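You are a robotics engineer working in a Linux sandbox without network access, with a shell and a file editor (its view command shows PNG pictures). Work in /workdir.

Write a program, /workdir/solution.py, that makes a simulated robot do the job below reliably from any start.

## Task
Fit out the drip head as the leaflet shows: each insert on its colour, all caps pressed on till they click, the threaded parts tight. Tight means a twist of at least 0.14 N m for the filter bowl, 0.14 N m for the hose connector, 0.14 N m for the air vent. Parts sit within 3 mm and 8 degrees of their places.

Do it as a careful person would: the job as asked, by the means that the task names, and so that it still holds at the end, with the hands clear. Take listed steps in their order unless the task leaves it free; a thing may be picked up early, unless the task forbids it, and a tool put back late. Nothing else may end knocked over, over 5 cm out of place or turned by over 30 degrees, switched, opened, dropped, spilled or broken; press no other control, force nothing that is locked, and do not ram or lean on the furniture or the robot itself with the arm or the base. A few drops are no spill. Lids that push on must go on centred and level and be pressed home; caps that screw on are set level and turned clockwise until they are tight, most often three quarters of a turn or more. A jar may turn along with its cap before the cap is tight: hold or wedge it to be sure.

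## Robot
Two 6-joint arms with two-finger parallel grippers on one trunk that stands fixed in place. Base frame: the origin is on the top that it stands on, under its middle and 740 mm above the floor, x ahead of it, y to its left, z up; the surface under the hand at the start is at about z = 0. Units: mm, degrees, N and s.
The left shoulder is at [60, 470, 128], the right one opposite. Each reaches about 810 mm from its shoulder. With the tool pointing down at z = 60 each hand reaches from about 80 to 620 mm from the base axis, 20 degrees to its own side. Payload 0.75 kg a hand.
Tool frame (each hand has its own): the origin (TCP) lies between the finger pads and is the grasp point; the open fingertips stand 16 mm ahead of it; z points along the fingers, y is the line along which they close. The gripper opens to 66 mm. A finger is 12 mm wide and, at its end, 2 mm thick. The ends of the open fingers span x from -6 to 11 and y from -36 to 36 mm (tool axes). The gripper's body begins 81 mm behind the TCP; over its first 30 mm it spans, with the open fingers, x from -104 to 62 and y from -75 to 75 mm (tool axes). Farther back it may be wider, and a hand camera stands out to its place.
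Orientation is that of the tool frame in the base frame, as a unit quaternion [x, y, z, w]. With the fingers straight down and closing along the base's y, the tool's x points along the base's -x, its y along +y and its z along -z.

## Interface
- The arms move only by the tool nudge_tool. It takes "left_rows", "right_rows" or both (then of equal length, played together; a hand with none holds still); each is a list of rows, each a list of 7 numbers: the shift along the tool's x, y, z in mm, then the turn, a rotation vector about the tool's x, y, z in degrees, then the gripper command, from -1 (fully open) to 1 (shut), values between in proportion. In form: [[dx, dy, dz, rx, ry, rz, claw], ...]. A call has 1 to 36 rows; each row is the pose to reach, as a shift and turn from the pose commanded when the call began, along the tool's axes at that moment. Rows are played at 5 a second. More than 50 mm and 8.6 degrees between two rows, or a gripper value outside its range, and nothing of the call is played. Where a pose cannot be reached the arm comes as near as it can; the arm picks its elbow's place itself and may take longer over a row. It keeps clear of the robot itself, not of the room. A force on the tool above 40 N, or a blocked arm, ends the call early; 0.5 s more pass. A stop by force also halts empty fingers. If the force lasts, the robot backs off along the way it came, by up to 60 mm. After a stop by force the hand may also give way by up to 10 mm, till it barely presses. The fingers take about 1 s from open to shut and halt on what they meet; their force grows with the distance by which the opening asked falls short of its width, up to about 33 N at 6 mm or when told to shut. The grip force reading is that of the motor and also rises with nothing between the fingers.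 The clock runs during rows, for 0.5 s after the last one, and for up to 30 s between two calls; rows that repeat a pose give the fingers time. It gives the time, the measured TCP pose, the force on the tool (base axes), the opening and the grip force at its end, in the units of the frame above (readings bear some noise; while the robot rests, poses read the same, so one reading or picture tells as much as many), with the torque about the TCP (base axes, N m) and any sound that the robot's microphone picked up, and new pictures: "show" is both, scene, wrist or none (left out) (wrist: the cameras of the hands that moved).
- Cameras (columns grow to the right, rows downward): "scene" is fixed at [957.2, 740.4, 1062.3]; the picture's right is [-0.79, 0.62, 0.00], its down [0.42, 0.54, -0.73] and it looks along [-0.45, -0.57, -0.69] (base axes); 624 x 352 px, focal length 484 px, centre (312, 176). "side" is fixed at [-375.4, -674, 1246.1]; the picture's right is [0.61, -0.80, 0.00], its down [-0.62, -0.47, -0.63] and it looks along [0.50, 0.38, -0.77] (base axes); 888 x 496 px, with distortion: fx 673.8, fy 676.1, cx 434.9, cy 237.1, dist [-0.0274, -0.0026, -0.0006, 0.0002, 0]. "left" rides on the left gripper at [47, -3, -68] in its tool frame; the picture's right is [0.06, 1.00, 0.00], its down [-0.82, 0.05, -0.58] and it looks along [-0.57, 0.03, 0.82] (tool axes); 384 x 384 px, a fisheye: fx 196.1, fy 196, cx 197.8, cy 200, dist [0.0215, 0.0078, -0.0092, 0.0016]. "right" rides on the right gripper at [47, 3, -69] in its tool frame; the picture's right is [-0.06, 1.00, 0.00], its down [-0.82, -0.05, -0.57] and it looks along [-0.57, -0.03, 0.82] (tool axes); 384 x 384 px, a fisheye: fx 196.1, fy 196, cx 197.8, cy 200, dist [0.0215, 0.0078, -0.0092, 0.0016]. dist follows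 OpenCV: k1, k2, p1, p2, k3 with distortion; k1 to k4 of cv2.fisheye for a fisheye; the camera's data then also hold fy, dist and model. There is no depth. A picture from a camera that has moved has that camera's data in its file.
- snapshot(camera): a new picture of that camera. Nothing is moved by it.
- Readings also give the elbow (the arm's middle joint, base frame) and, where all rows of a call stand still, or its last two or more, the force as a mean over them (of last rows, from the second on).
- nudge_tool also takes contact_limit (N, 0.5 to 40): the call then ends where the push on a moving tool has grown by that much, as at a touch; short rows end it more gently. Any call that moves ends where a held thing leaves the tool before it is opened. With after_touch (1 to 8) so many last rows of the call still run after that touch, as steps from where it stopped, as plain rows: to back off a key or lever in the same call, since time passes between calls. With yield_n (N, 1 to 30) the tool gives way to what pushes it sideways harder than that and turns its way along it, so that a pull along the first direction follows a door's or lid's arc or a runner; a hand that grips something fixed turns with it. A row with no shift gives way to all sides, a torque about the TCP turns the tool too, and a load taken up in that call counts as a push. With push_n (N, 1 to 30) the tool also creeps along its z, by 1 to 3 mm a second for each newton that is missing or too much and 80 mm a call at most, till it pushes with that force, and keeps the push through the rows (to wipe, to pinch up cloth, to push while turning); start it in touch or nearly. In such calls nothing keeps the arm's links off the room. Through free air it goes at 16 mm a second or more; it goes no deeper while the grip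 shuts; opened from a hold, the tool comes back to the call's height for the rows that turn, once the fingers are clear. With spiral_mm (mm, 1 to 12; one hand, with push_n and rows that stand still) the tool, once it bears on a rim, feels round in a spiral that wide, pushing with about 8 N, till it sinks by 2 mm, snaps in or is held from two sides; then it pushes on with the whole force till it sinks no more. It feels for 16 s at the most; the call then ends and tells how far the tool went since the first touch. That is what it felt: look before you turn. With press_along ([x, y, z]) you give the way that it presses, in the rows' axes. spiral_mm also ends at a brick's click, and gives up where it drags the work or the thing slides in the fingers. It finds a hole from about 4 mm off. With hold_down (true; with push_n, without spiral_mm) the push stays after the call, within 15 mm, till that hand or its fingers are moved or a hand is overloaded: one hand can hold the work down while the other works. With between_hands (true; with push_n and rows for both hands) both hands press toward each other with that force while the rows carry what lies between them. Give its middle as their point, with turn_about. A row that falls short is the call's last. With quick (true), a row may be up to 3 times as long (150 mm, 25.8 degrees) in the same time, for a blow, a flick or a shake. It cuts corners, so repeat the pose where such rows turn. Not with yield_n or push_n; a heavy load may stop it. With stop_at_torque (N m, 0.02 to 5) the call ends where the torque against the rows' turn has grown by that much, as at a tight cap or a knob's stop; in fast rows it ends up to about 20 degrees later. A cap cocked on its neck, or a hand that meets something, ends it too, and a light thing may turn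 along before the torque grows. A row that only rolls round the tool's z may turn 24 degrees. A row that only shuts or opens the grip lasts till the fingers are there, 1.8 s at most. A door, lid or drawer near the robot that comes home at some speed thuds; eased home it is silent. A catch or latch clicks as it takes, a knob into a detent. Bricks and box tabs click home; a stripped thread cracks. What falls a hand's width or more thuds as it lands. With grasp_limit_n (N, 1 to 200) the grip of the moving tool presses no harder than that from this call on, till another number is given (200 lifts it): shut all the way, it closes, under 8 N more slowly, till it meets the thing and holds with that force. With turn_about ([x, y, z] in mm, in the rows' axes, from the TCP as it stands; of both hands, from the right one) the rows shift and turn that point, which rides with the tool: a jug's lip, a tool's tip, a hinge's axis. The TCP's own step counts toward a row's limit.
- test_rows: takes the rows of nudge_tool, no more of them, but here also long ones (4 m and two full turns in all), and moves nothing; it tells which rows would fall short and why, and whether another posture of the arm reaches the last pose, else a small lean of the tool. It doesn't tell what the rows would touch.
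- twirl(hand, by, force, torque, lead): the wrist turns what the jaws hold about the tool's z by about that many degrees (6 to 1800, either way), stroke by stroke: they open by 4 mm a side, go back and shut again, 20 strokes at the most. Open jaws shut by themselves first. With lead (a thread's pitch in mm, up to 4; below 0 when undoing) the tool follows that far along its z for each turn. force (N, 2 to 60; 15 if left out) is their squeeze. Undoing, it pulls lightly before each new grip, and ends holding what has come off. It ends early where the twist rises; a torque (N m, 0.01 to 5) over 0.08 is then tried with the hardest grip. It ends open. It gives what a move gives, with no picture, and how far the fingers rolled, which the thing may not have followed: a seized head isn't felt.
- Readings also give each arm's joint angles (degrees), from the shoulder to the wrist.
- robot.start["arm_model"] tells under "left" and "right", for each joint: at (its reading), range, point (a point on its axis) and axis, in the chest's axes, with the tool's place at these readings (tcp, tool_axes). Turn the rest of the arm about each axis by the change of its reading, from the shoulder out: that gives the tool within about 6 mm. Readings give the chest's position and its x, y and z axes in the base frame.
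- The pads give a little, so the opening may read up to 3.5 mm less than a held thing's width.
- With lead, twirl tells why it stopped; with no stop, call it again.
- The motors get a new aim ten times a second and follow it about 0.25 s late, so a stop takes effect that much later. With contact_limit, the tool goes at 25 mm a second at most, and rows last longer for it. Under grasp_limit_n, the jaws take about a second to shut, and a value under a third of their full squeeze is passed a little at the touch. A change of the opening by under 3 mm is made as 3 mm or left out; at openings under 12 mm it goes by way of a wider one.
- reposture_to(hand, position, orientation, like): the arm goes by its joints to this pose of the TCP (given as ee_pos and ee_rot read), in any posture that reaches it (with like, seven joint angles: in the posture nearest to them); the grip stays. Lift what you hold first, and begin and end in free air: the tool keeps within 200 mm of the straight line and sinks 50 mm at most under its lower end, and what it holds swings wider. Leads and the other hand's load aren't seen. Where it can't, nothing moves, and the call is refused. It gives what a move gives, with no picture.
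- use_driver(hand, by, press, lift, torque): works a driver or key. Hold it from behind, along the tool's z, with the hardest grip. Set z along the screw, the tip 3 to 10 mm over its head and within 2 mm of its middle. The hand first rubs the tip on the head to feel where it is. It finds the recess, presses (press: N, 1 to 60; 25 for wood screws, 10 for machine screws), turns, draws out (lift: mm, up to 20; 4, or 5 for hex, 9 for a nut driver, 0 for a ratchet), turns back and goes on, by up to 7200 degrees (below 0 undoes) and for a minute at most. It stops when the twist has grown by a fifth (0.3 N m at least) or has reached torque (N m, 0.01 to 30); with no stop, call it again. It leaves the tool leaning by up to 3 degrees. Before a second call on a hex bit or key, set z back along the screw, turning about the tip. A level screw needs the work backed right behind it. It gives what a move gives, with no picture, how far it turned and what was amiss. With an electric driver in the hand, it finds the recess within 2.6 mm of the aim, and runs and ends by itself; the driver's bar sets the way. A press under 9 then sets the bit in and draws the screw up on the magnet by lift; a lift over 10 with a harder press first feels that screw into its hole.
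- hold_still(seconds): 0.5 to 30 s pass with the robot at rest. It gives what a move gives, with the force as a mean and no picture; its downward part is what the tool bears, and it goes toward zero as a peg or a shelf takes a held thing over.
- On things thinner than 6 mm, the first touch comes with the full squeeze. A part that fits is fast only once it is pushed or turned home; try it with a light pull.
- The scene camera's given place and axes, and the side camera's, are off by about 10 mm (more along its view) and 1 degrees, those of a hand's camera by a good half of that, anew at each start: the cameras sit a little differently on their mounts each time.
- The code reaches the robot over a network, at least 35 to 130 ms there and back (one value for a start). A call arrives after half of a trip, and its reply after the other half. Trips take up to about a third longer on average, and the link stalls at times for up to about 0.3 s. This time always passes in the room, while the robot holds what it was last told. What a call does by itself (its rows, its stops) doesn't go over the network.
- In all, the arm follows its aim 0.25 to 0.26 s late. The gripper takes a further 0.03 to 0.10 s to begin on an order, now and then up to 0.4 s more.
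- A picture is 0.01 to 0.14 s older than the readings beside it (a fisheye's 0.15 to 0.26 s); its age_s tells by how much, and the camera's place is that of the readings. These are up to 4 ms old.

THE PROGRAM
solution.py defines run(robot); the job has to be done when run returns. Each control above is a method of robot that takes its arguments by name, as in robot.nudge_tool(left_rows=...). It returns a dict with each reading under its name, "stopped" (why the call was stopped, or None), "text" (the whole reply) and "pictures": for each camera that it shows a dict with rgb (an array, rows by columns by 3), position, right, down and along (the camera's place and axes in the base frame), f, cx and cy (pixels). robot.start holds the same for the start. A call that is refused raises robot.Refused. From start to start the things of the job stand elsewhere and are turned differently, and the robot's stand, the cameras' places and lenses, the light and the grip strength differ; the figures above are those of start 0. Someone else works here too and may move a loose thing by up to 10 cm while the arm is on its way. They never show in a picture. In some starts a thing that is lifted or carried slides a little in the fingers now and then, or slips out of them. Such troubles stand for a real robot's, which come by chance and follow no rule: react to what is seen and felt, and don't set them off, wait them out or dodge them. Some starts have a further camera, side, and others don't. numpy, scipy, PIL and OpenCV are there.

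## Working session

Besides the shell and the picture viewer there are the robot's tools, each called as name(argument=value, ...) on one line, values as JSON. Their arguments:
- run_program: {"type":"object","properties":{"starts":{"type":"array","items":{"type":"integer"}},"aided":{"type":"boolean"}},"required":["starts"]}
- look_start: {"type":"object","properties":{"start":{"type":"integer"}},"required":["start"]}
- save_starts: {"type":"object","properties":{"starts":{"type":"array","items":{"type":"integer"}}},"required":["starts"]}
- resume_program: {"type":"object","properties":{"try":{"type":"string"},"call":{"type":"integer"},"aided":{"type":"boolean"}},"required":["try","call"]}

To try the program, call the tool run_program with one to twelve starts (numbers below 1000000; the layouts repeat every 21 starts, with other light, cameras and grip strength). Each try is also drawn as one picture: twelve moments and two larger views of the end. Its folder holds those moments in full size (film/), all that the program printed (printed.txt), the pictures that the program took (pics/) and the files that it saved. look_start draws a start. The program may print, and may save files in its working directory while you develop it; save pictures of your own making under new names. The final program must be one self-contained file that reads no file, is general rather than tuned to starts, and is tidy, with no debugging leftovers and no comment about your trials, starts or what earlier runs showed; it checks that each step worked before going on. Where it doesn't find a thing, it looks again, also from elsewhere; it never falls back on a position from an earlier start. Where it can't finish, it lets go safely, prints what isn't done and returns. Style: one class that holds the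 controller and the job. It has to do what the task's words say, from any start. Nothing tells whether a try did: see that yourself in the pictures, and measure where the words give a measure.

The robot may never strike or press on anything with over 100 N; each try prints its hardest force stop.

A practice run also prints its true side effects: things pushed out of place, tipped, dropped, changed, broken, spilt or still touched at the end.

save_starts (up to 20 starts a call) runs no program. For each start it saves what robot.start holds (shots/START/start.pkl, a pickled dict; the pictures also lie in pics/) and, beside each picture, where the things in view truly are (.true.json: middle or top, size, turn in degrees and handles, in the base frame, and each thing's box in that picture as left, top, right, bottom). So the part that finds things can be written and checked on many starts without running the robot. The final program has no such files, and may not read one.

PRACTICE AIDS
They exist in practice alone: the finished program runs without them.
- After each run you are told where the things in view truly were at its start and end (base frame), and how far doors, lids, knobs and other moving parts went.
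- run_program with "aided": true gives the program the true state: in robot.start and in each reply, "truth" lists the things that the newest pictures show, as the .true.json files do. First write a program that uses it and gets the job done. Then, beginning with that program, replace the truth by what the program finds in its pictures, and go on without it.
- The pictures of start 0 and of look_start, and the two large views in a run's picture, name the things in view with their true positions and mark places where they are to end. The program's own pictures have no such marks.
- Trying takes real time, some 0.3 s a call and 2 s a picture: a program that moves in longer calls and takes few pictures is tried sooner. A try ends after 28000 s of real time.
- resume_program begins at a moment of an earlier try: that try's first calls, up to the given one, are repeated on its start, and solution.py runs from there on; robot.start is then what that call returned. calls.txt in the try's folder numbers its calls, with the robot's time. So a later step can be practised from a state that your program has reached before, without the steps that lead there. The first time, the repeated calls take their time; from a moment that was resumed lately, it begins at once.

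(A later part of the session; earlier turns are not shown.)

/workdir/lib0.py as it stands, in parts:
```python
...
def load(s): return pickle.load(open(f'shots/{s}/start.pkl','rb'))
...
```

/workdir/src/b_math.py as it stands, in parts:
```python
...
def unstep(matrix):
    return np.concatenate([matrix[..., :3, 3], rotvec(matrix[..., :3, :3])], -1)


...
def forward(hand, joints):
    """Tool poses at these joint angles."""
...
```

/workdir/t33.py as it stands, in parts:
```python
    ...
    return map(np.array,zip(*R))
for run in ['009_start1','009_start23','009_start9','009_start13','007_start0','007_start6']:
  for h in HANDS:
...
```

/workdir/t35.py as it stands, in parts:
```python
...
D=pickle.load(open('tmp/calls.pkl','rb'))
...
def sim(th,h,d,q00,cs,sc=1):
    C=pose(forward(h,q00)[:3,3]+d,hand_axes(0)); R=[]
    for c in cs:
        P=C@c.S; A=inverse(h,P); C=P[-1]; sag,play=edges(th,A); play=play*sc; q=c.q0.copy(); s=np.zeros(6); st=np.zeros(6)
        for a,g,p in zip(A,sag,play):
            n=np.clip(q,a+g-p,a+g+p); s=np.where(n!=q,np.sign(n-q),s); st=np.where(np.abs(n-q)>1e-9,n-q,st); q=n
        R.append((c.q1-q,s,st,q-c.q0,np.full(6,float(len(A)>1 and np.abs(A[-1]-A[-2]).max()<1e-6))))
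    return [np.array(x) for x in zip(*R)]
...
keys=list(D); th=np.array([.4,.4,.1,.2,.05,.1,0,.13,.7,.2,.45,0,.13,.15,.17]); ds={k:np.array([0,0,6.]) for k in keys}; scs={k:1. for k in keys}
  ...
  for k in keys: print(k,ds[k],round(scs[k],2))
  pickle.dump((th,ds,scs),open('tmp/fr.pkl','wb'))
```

View /workdir/tmp/a.png

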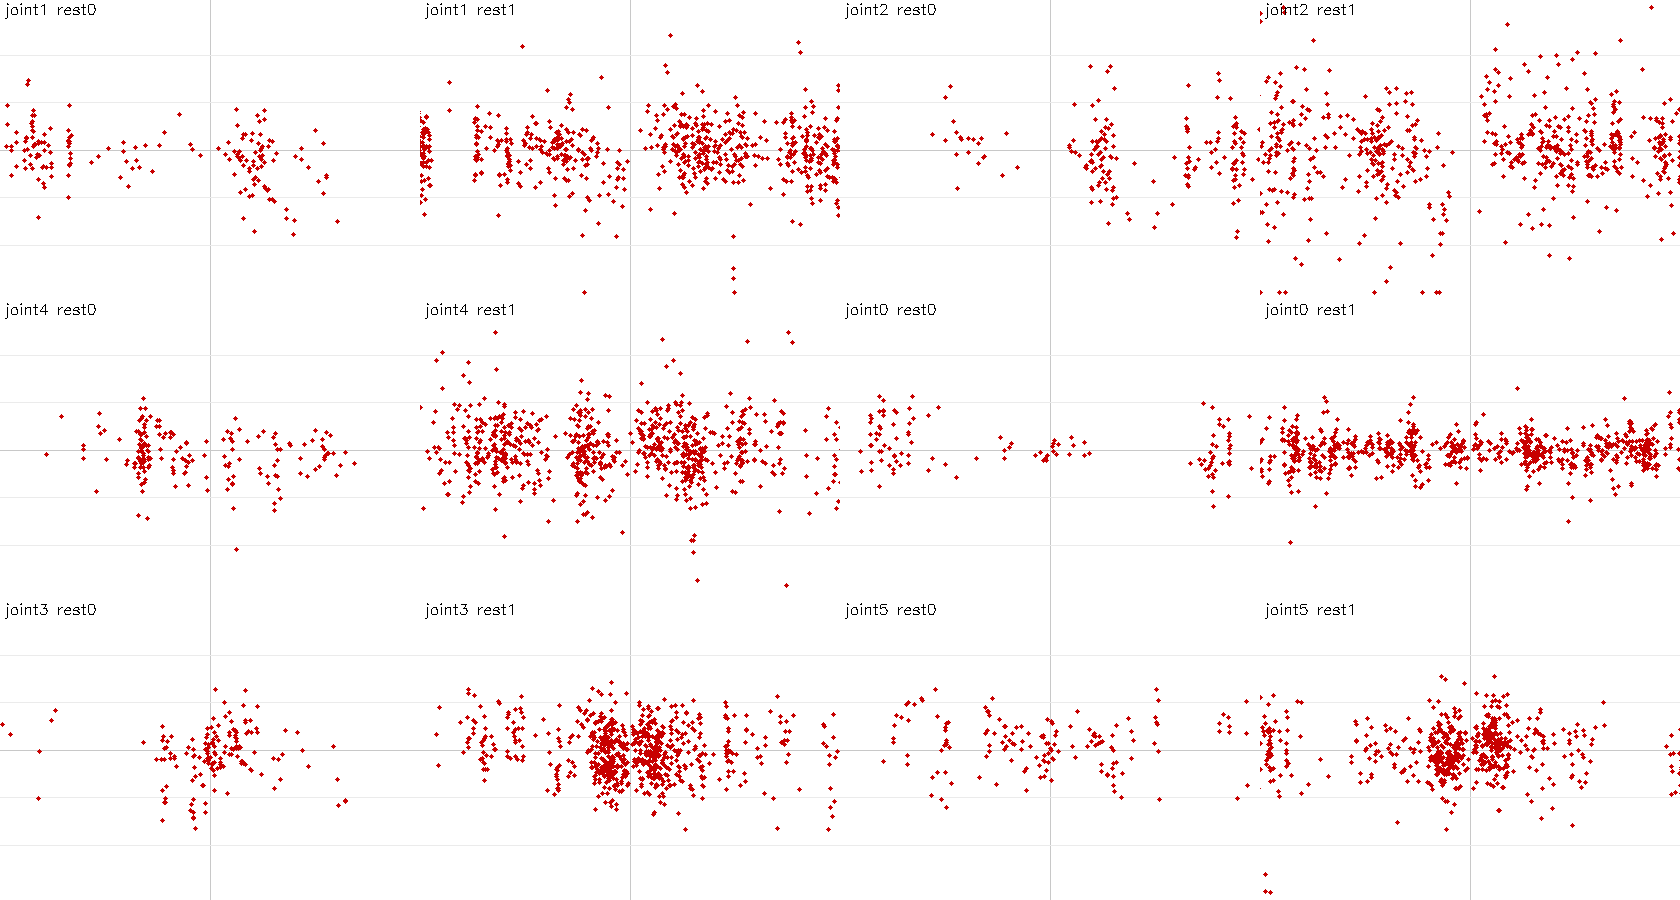

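```bash
cd /workdir && cat > t37.py <<'E'
from t35 import *
th,ds,scs=pickle.load(open('tmp/fr.pkl','rb'))
S=[sim(th,k[1],ds[k],*D[k],scs[k]) for k in keys]
res,s,st,dq,rest=[np.vstack(x) for x in zip(*S)]
m=(s[:,[1,2,4]]!=0).all(1)&(np.abs(res).max(1)<1.5)
print(np.corrcoef(res[m].T))
print('lag1 autocorr',[round(np.corrcoef(np.concatenate([x[0][1:,k] for x in S]),np.concatenate([x[0][:-1,k] for x in S]))[0,1],2) for k in range(6)])
Q=np.vstack([[c.q1 for c in D[k][1]] for k in keys])
E=unstep(np.linalg.inv(forward('left',Q-res))@forward('left',Q)); print('cart sd',E[m].std(0)); print(np.corrcoef(E[m].T))
# periodicity in joint angle
for k in range(6):
    best=[]
    for per in np.exp(np.linspace(np.log(.5),np.log(400),3000)):
        tot=0
        z=np.exp(2j*np.pi*Q[m,k]/per); best.append((abs((z*(res[m,k]-res[m,k].mean())).mean())*2,per))
    print(k,np.array(sorted(best)[-3:]).round(2).tolist())
key=('009_start1','right'); i=keys.index(key)
for c,r,ss,sp,re in list(zip(D[key][1],S[i][0],S[i][1],S[i][2],S[i][4]))[22:70]: print(c.n,len(c.S),int(re[0]),r,ss.astype(int),sp[[1,2,4]])
E
python3 t37.py
```

```text
[[ 1.   -0.01 -0.03 -0.32  0.06  0.56]
 [-0.01  1.   -0.6   0.05  0.32 -0.02]
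 [-0.03 -0.6   1.   -0.05 -0.68 -0.01]
 [-0.32  0.05 -0.05  1.    0.03 -0.36]
 [ 0.06  0.32 -0.68  0.03  1.    0.  ]
 [ 0.56 -0.02 -0.01 -0.36  0.    1.  ]]
lag1 autocorr [np.float64(0.1), np.float64(0.1), np.float64(0.06), np.float64(0.29), np.float64(0.06), np.float64(0.07)]
cart sd [1.27 1.11 1.7  0.25 0.26 0.2 ]
[[ 1.    0.02  0.32 -0.01  0.41  0.06]
 [ 0.02  1.   -0.06 -0.43  0.03 -0.2 ]
 [ 0.32 -0.06  1.   -0.    0.58  0.09]
 [-0.01 -0.43 -0.    1.   -0.02 -0.13]
 [ 0.41  0.03  0.58 -0.02  1.   -0.04]
 [ 0.06 -0.2   0.09 -0.13 -0.04  1.  ]]
0 [[0.07, 288.89], [0.07, 287.6], [0.07, 288.24]]
1 [[0.05, 2.13], [0.05, 0.9], [0.05, 0.91]]
2 [[0.09, 3.82], [0.09, 3.83], [0.09, 3.83]]
3 [[0.08, 21.01], [0.08, 20.91], [0.08, 20.96]]
4 [[0.04, 0.66], [0.05, 0.67], [0.05, 0.66]]
5 [[0.06, 8.11], [0.06, 8.15], [0.06, 8.13]]
45 11 1 [-0.04  0.21 -0.03 -0.43  0.1  -0.07] [ 1  1  1 -1 -1 -1] [ 1.32  1.81 -3.3 ]
46 5 1 [ 0.04  0.11  0.37 -0.08 -0.37  0.18] [ 0  1  1  1 -1 -1] [ 0.8   0.53 -1.41]
47 3 0 [-0.    0.04  0.01 -0.14 -0.01  0.32] [ 0  1  1  1 -1 -1] [ 0.34  0.24 -0.58]
48 1 0 [ 0.    0.09  0.02 -0.14 -0.08  0.32] [ 0  0  0  1  0 -1] [0. 0. 0.]
49 5 1 [ 0.16  0.01 -0.21 -0.1   0.09  0.35] [-1 -1 -1  1  1 -1] [-0.98 -1.05  1.95]
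50 9 1 [-0.14 -0.34  1.15 -0.37 -0.47 -0.  ] [ 1  1  1  1 -1  1] [ 1.13  2.78 -4.12]
51 3 0 [-0.02 -0.31  0.82 -0.27 -0.29  0.14] [ 1  1  1  1 -1 -1] [ 0.23  0.41 -0.64]
52 2 0 [ 0.02 -0.36  0.88 -0.42 -0.69  0.16] [ 0  1  1  1 -1 -1] [ 0.25  0.21 -0.63]
53 3 0 [-0.22 -0.12  0.03 -0.05  0.19 -0.11] [ 0  1  1  1 -1 -1] [ 0.23  0.28 -0.53]
54 1 0 [ 0.   -0.11  0.   -0.05  0.18  0.  ] [ 0  1  0  1 -1  0] [ 0.12  0.   -0.19]
55 1 0 [ 0.2  -0.01 -0.    0.15  0.19  0.2 ] [ 0  1  0  1 -1  0] [ 0.11  0.   -0.18]
56 6 1 [ 0.03 -0.06 -0.26 -0.53  0.35  0.16] [-1 -1 -1  0  1 -1] [-0.49 -1.06  1.53]
57 11 1 [-0.16  0.34  0.04 -0.04 -0.36 -0.39] [-1  1  1  1 -1  1] [ 1.55  2.56 -4.24]
58 5 1 [-0.02 -0.05  0.24 -0.02 -0.05 -0.46] [ 1  1  1 -1 -1  1] [ 0.58  0.79 -1.37]
59 4 0 [-0.06  0.3  -0.4  -0.08  0.44 -0.32] [ 1  1  1 -1 -1  1] [ 0.3   0.21 -0.51]
60 1 0 [ 0.14 -0.03  0.09 -0.36 -0.09  0.08] [ 1  0  1  0 -1  1] [ 0.    0.4  -0.44]
61 6 1 [ 0.07 -0.04 -0.4  -0.03  0.38  0.37] [-1 -1 -1  1  1 -1] [-0.83 -0.85  1.58]
62 15 1 [-0.19  0.68 -0.86 -0.29  0.54 -0.15] [ 1  1  1 -1 -1  1] [ 0.56  2.06 -2.62]
63 3 0 [-0.04  0.37 -0.22 -0.19 -0.25 -0.1 ] [ 1 -1  1  1 -1  0] [-0.12  0.44 -0.63]
64 1 0 [ 0.01  0.42 -0.82 -0.41  0.11  0.  ] [ 0  1  1  1 -1  0] [ 0.09  1.34 -1.  ]
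65 2 0 [-0.22 -0.03 -0.77 -0.14  0.2  -0.4 ] [ 0  1  1  1 -1  0] [ 0.26  0.42 -0.67]
66 1 0 [ 0.   -0.05 -0.73 -0.14  0.14 -0.08] [ 0  1  1  1 -1  1] [ 0.03  0.77 -0.2 ]
67 1 0 [ 0.31 -0.1  -0.67  0.47 -0.01 -0.08] [ 0  1  1  1 -1  1] [ 0.05  0.73 -0.14]
68 6 1 [-0.05 -0.    0.21 -0.31 -0.14 -0.02] [-1 -1 -1 -1  1  1] [-0.33 -1.2   1.57]
69 15 0 [ 0.11 -0.17 -0.1   0.04  0.    0.15] [-1 -1  1  1  1  1] [-3.41  2.73  0.56]
87 6 1 [ 0.09 -0.33  0.15 -0.28  0.26 -0.21] [ 1  1  1 -1 -1 -1] [ 3.03  3.23 -5.67]
88 5 1 [-0.15 -0.17 -0.2  -0.02  0.2  -0.16] [-1  1  1  1 -1 -1] [ 1.21  1.1  -2.23]
89 5 0 [ 0.07 -0.04  0.1   0.11 -0.11  0.21] [ 1  1  1  1 -1  1] [ 0.54  0.31 -0.84]
90 1 0 [-0.01  0.08  0.06 -0.01 -0.14  0.  ] [0 1 0 0 0 0] [0.04 0.   0.  ]
91 6 1 [-0.06  0.17 -0.15 -0.07  0.03 -0.09] [ 0 -1 -1  0  1 -1] [-1.19 -1.16  2.29]
92 16 1 [ 0.04  0.47 -0.26 -0.34 -0.07  0.37] [ 1  1  1  0 -1  1] [ 0.76  1.77 -2.52]
93 2 0 [-0.05  0.36 -0.34 -0.08 -0.14 -0.21] [ 0  1  1  1 -1 -1] [ 0.28  0.37 -0.58]
94 1 0 [-0.05  0.11 -0.67 -0.14  0.38  0.09] [ 0  0  1  1 -1  1] [ 0.    1.43 -1.52]
95 3 0 [ 0.01 -0.29 -0.54 -0.22  0.35 -0.1 ] [ 0  1  1  1 -1  0] [ 0.25  0.32 -0.57]
96 1 0 [-0.   -0.32 -0.5  -0.22  0.25  0.  ] [ 0  1  1  1 -1  0] [ 0.29  0.54 -0.35]
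97 1 0 [ 0.21 -0.18 -0.4   0.19  0.18  0.2 ] [ 0  1  1  1 -1  0] [ 0.32  0.5  -0.25]
98 6 1 [-0.14 -0.09 -0.01 -0.22 -0.03 -0.26] [-1 -1 -1 -1  1 -1] [-0.5  -1.09  1.57]
99 9 1 [-0.04 -0.09  0.19 -0.09  0.02  0.01] [-1  1  1  1 -1  1] [ 2.16  2.67 -4.7 ]
100 5 1 [ 0.    0.3  -0.25  0.    0.05 -0.02] [ 0  1  1  0 -1  1] [ 1.12  0.61 -1.66]
101 4 0 [ 0.1   0.09  0.09 -0.11 -0.18  0.3 ] [ 0  1  1 -1 -1  1] [ 0.44  0.27 -0.7 ]
102 1 0 [ 0.01  0.26  0.02  0.   -0.03  0.  ] [0 0 0 0 0 0] [0. 0. 0.]
103 6 1 [ 0.03 -0.03 -0.13 -0.23  0.44  0.11] [ 0 -1 -1  0  1 -1] [-0.95 -0.95  1.79]
104 15 1 [ 0.03  0.6  -0.21 -0.27 -0.09  0.12] [ 1  1  1 -1 -1 -1] [ 0.34  2.34 -2.68]
105 2 0 [ 0.02  0.01 -0.09 -0.09 -0.15  0.05] [ 0 -1  1  1 -1 -1] [-0.04  0.55 -0.7 ]
106 1 0 [-0.06 -0.   -0.33 -0.26  0.18 -0.1 ] [-1  0  1  1 -1  0] [ 0.    1.33 -1.48]
107 3 0 [-0.05 -0.39  0.32 -0.2  -0.43  0.25] [ 0  1  1  1 -1  1] [ 0.37  0.39 -0.57]
108 1 0 [-0.   -0.41  0.04 -0.2  -0.06 -0.1 ] [0 1 0 1 1 0] [0.39 0.   0.03]
109 1 0 [ 0.32 -0.43  0.01  0.31  0.01  0.  ] [0 1 0 1 1 0] [0.41 0.   0.06]
```

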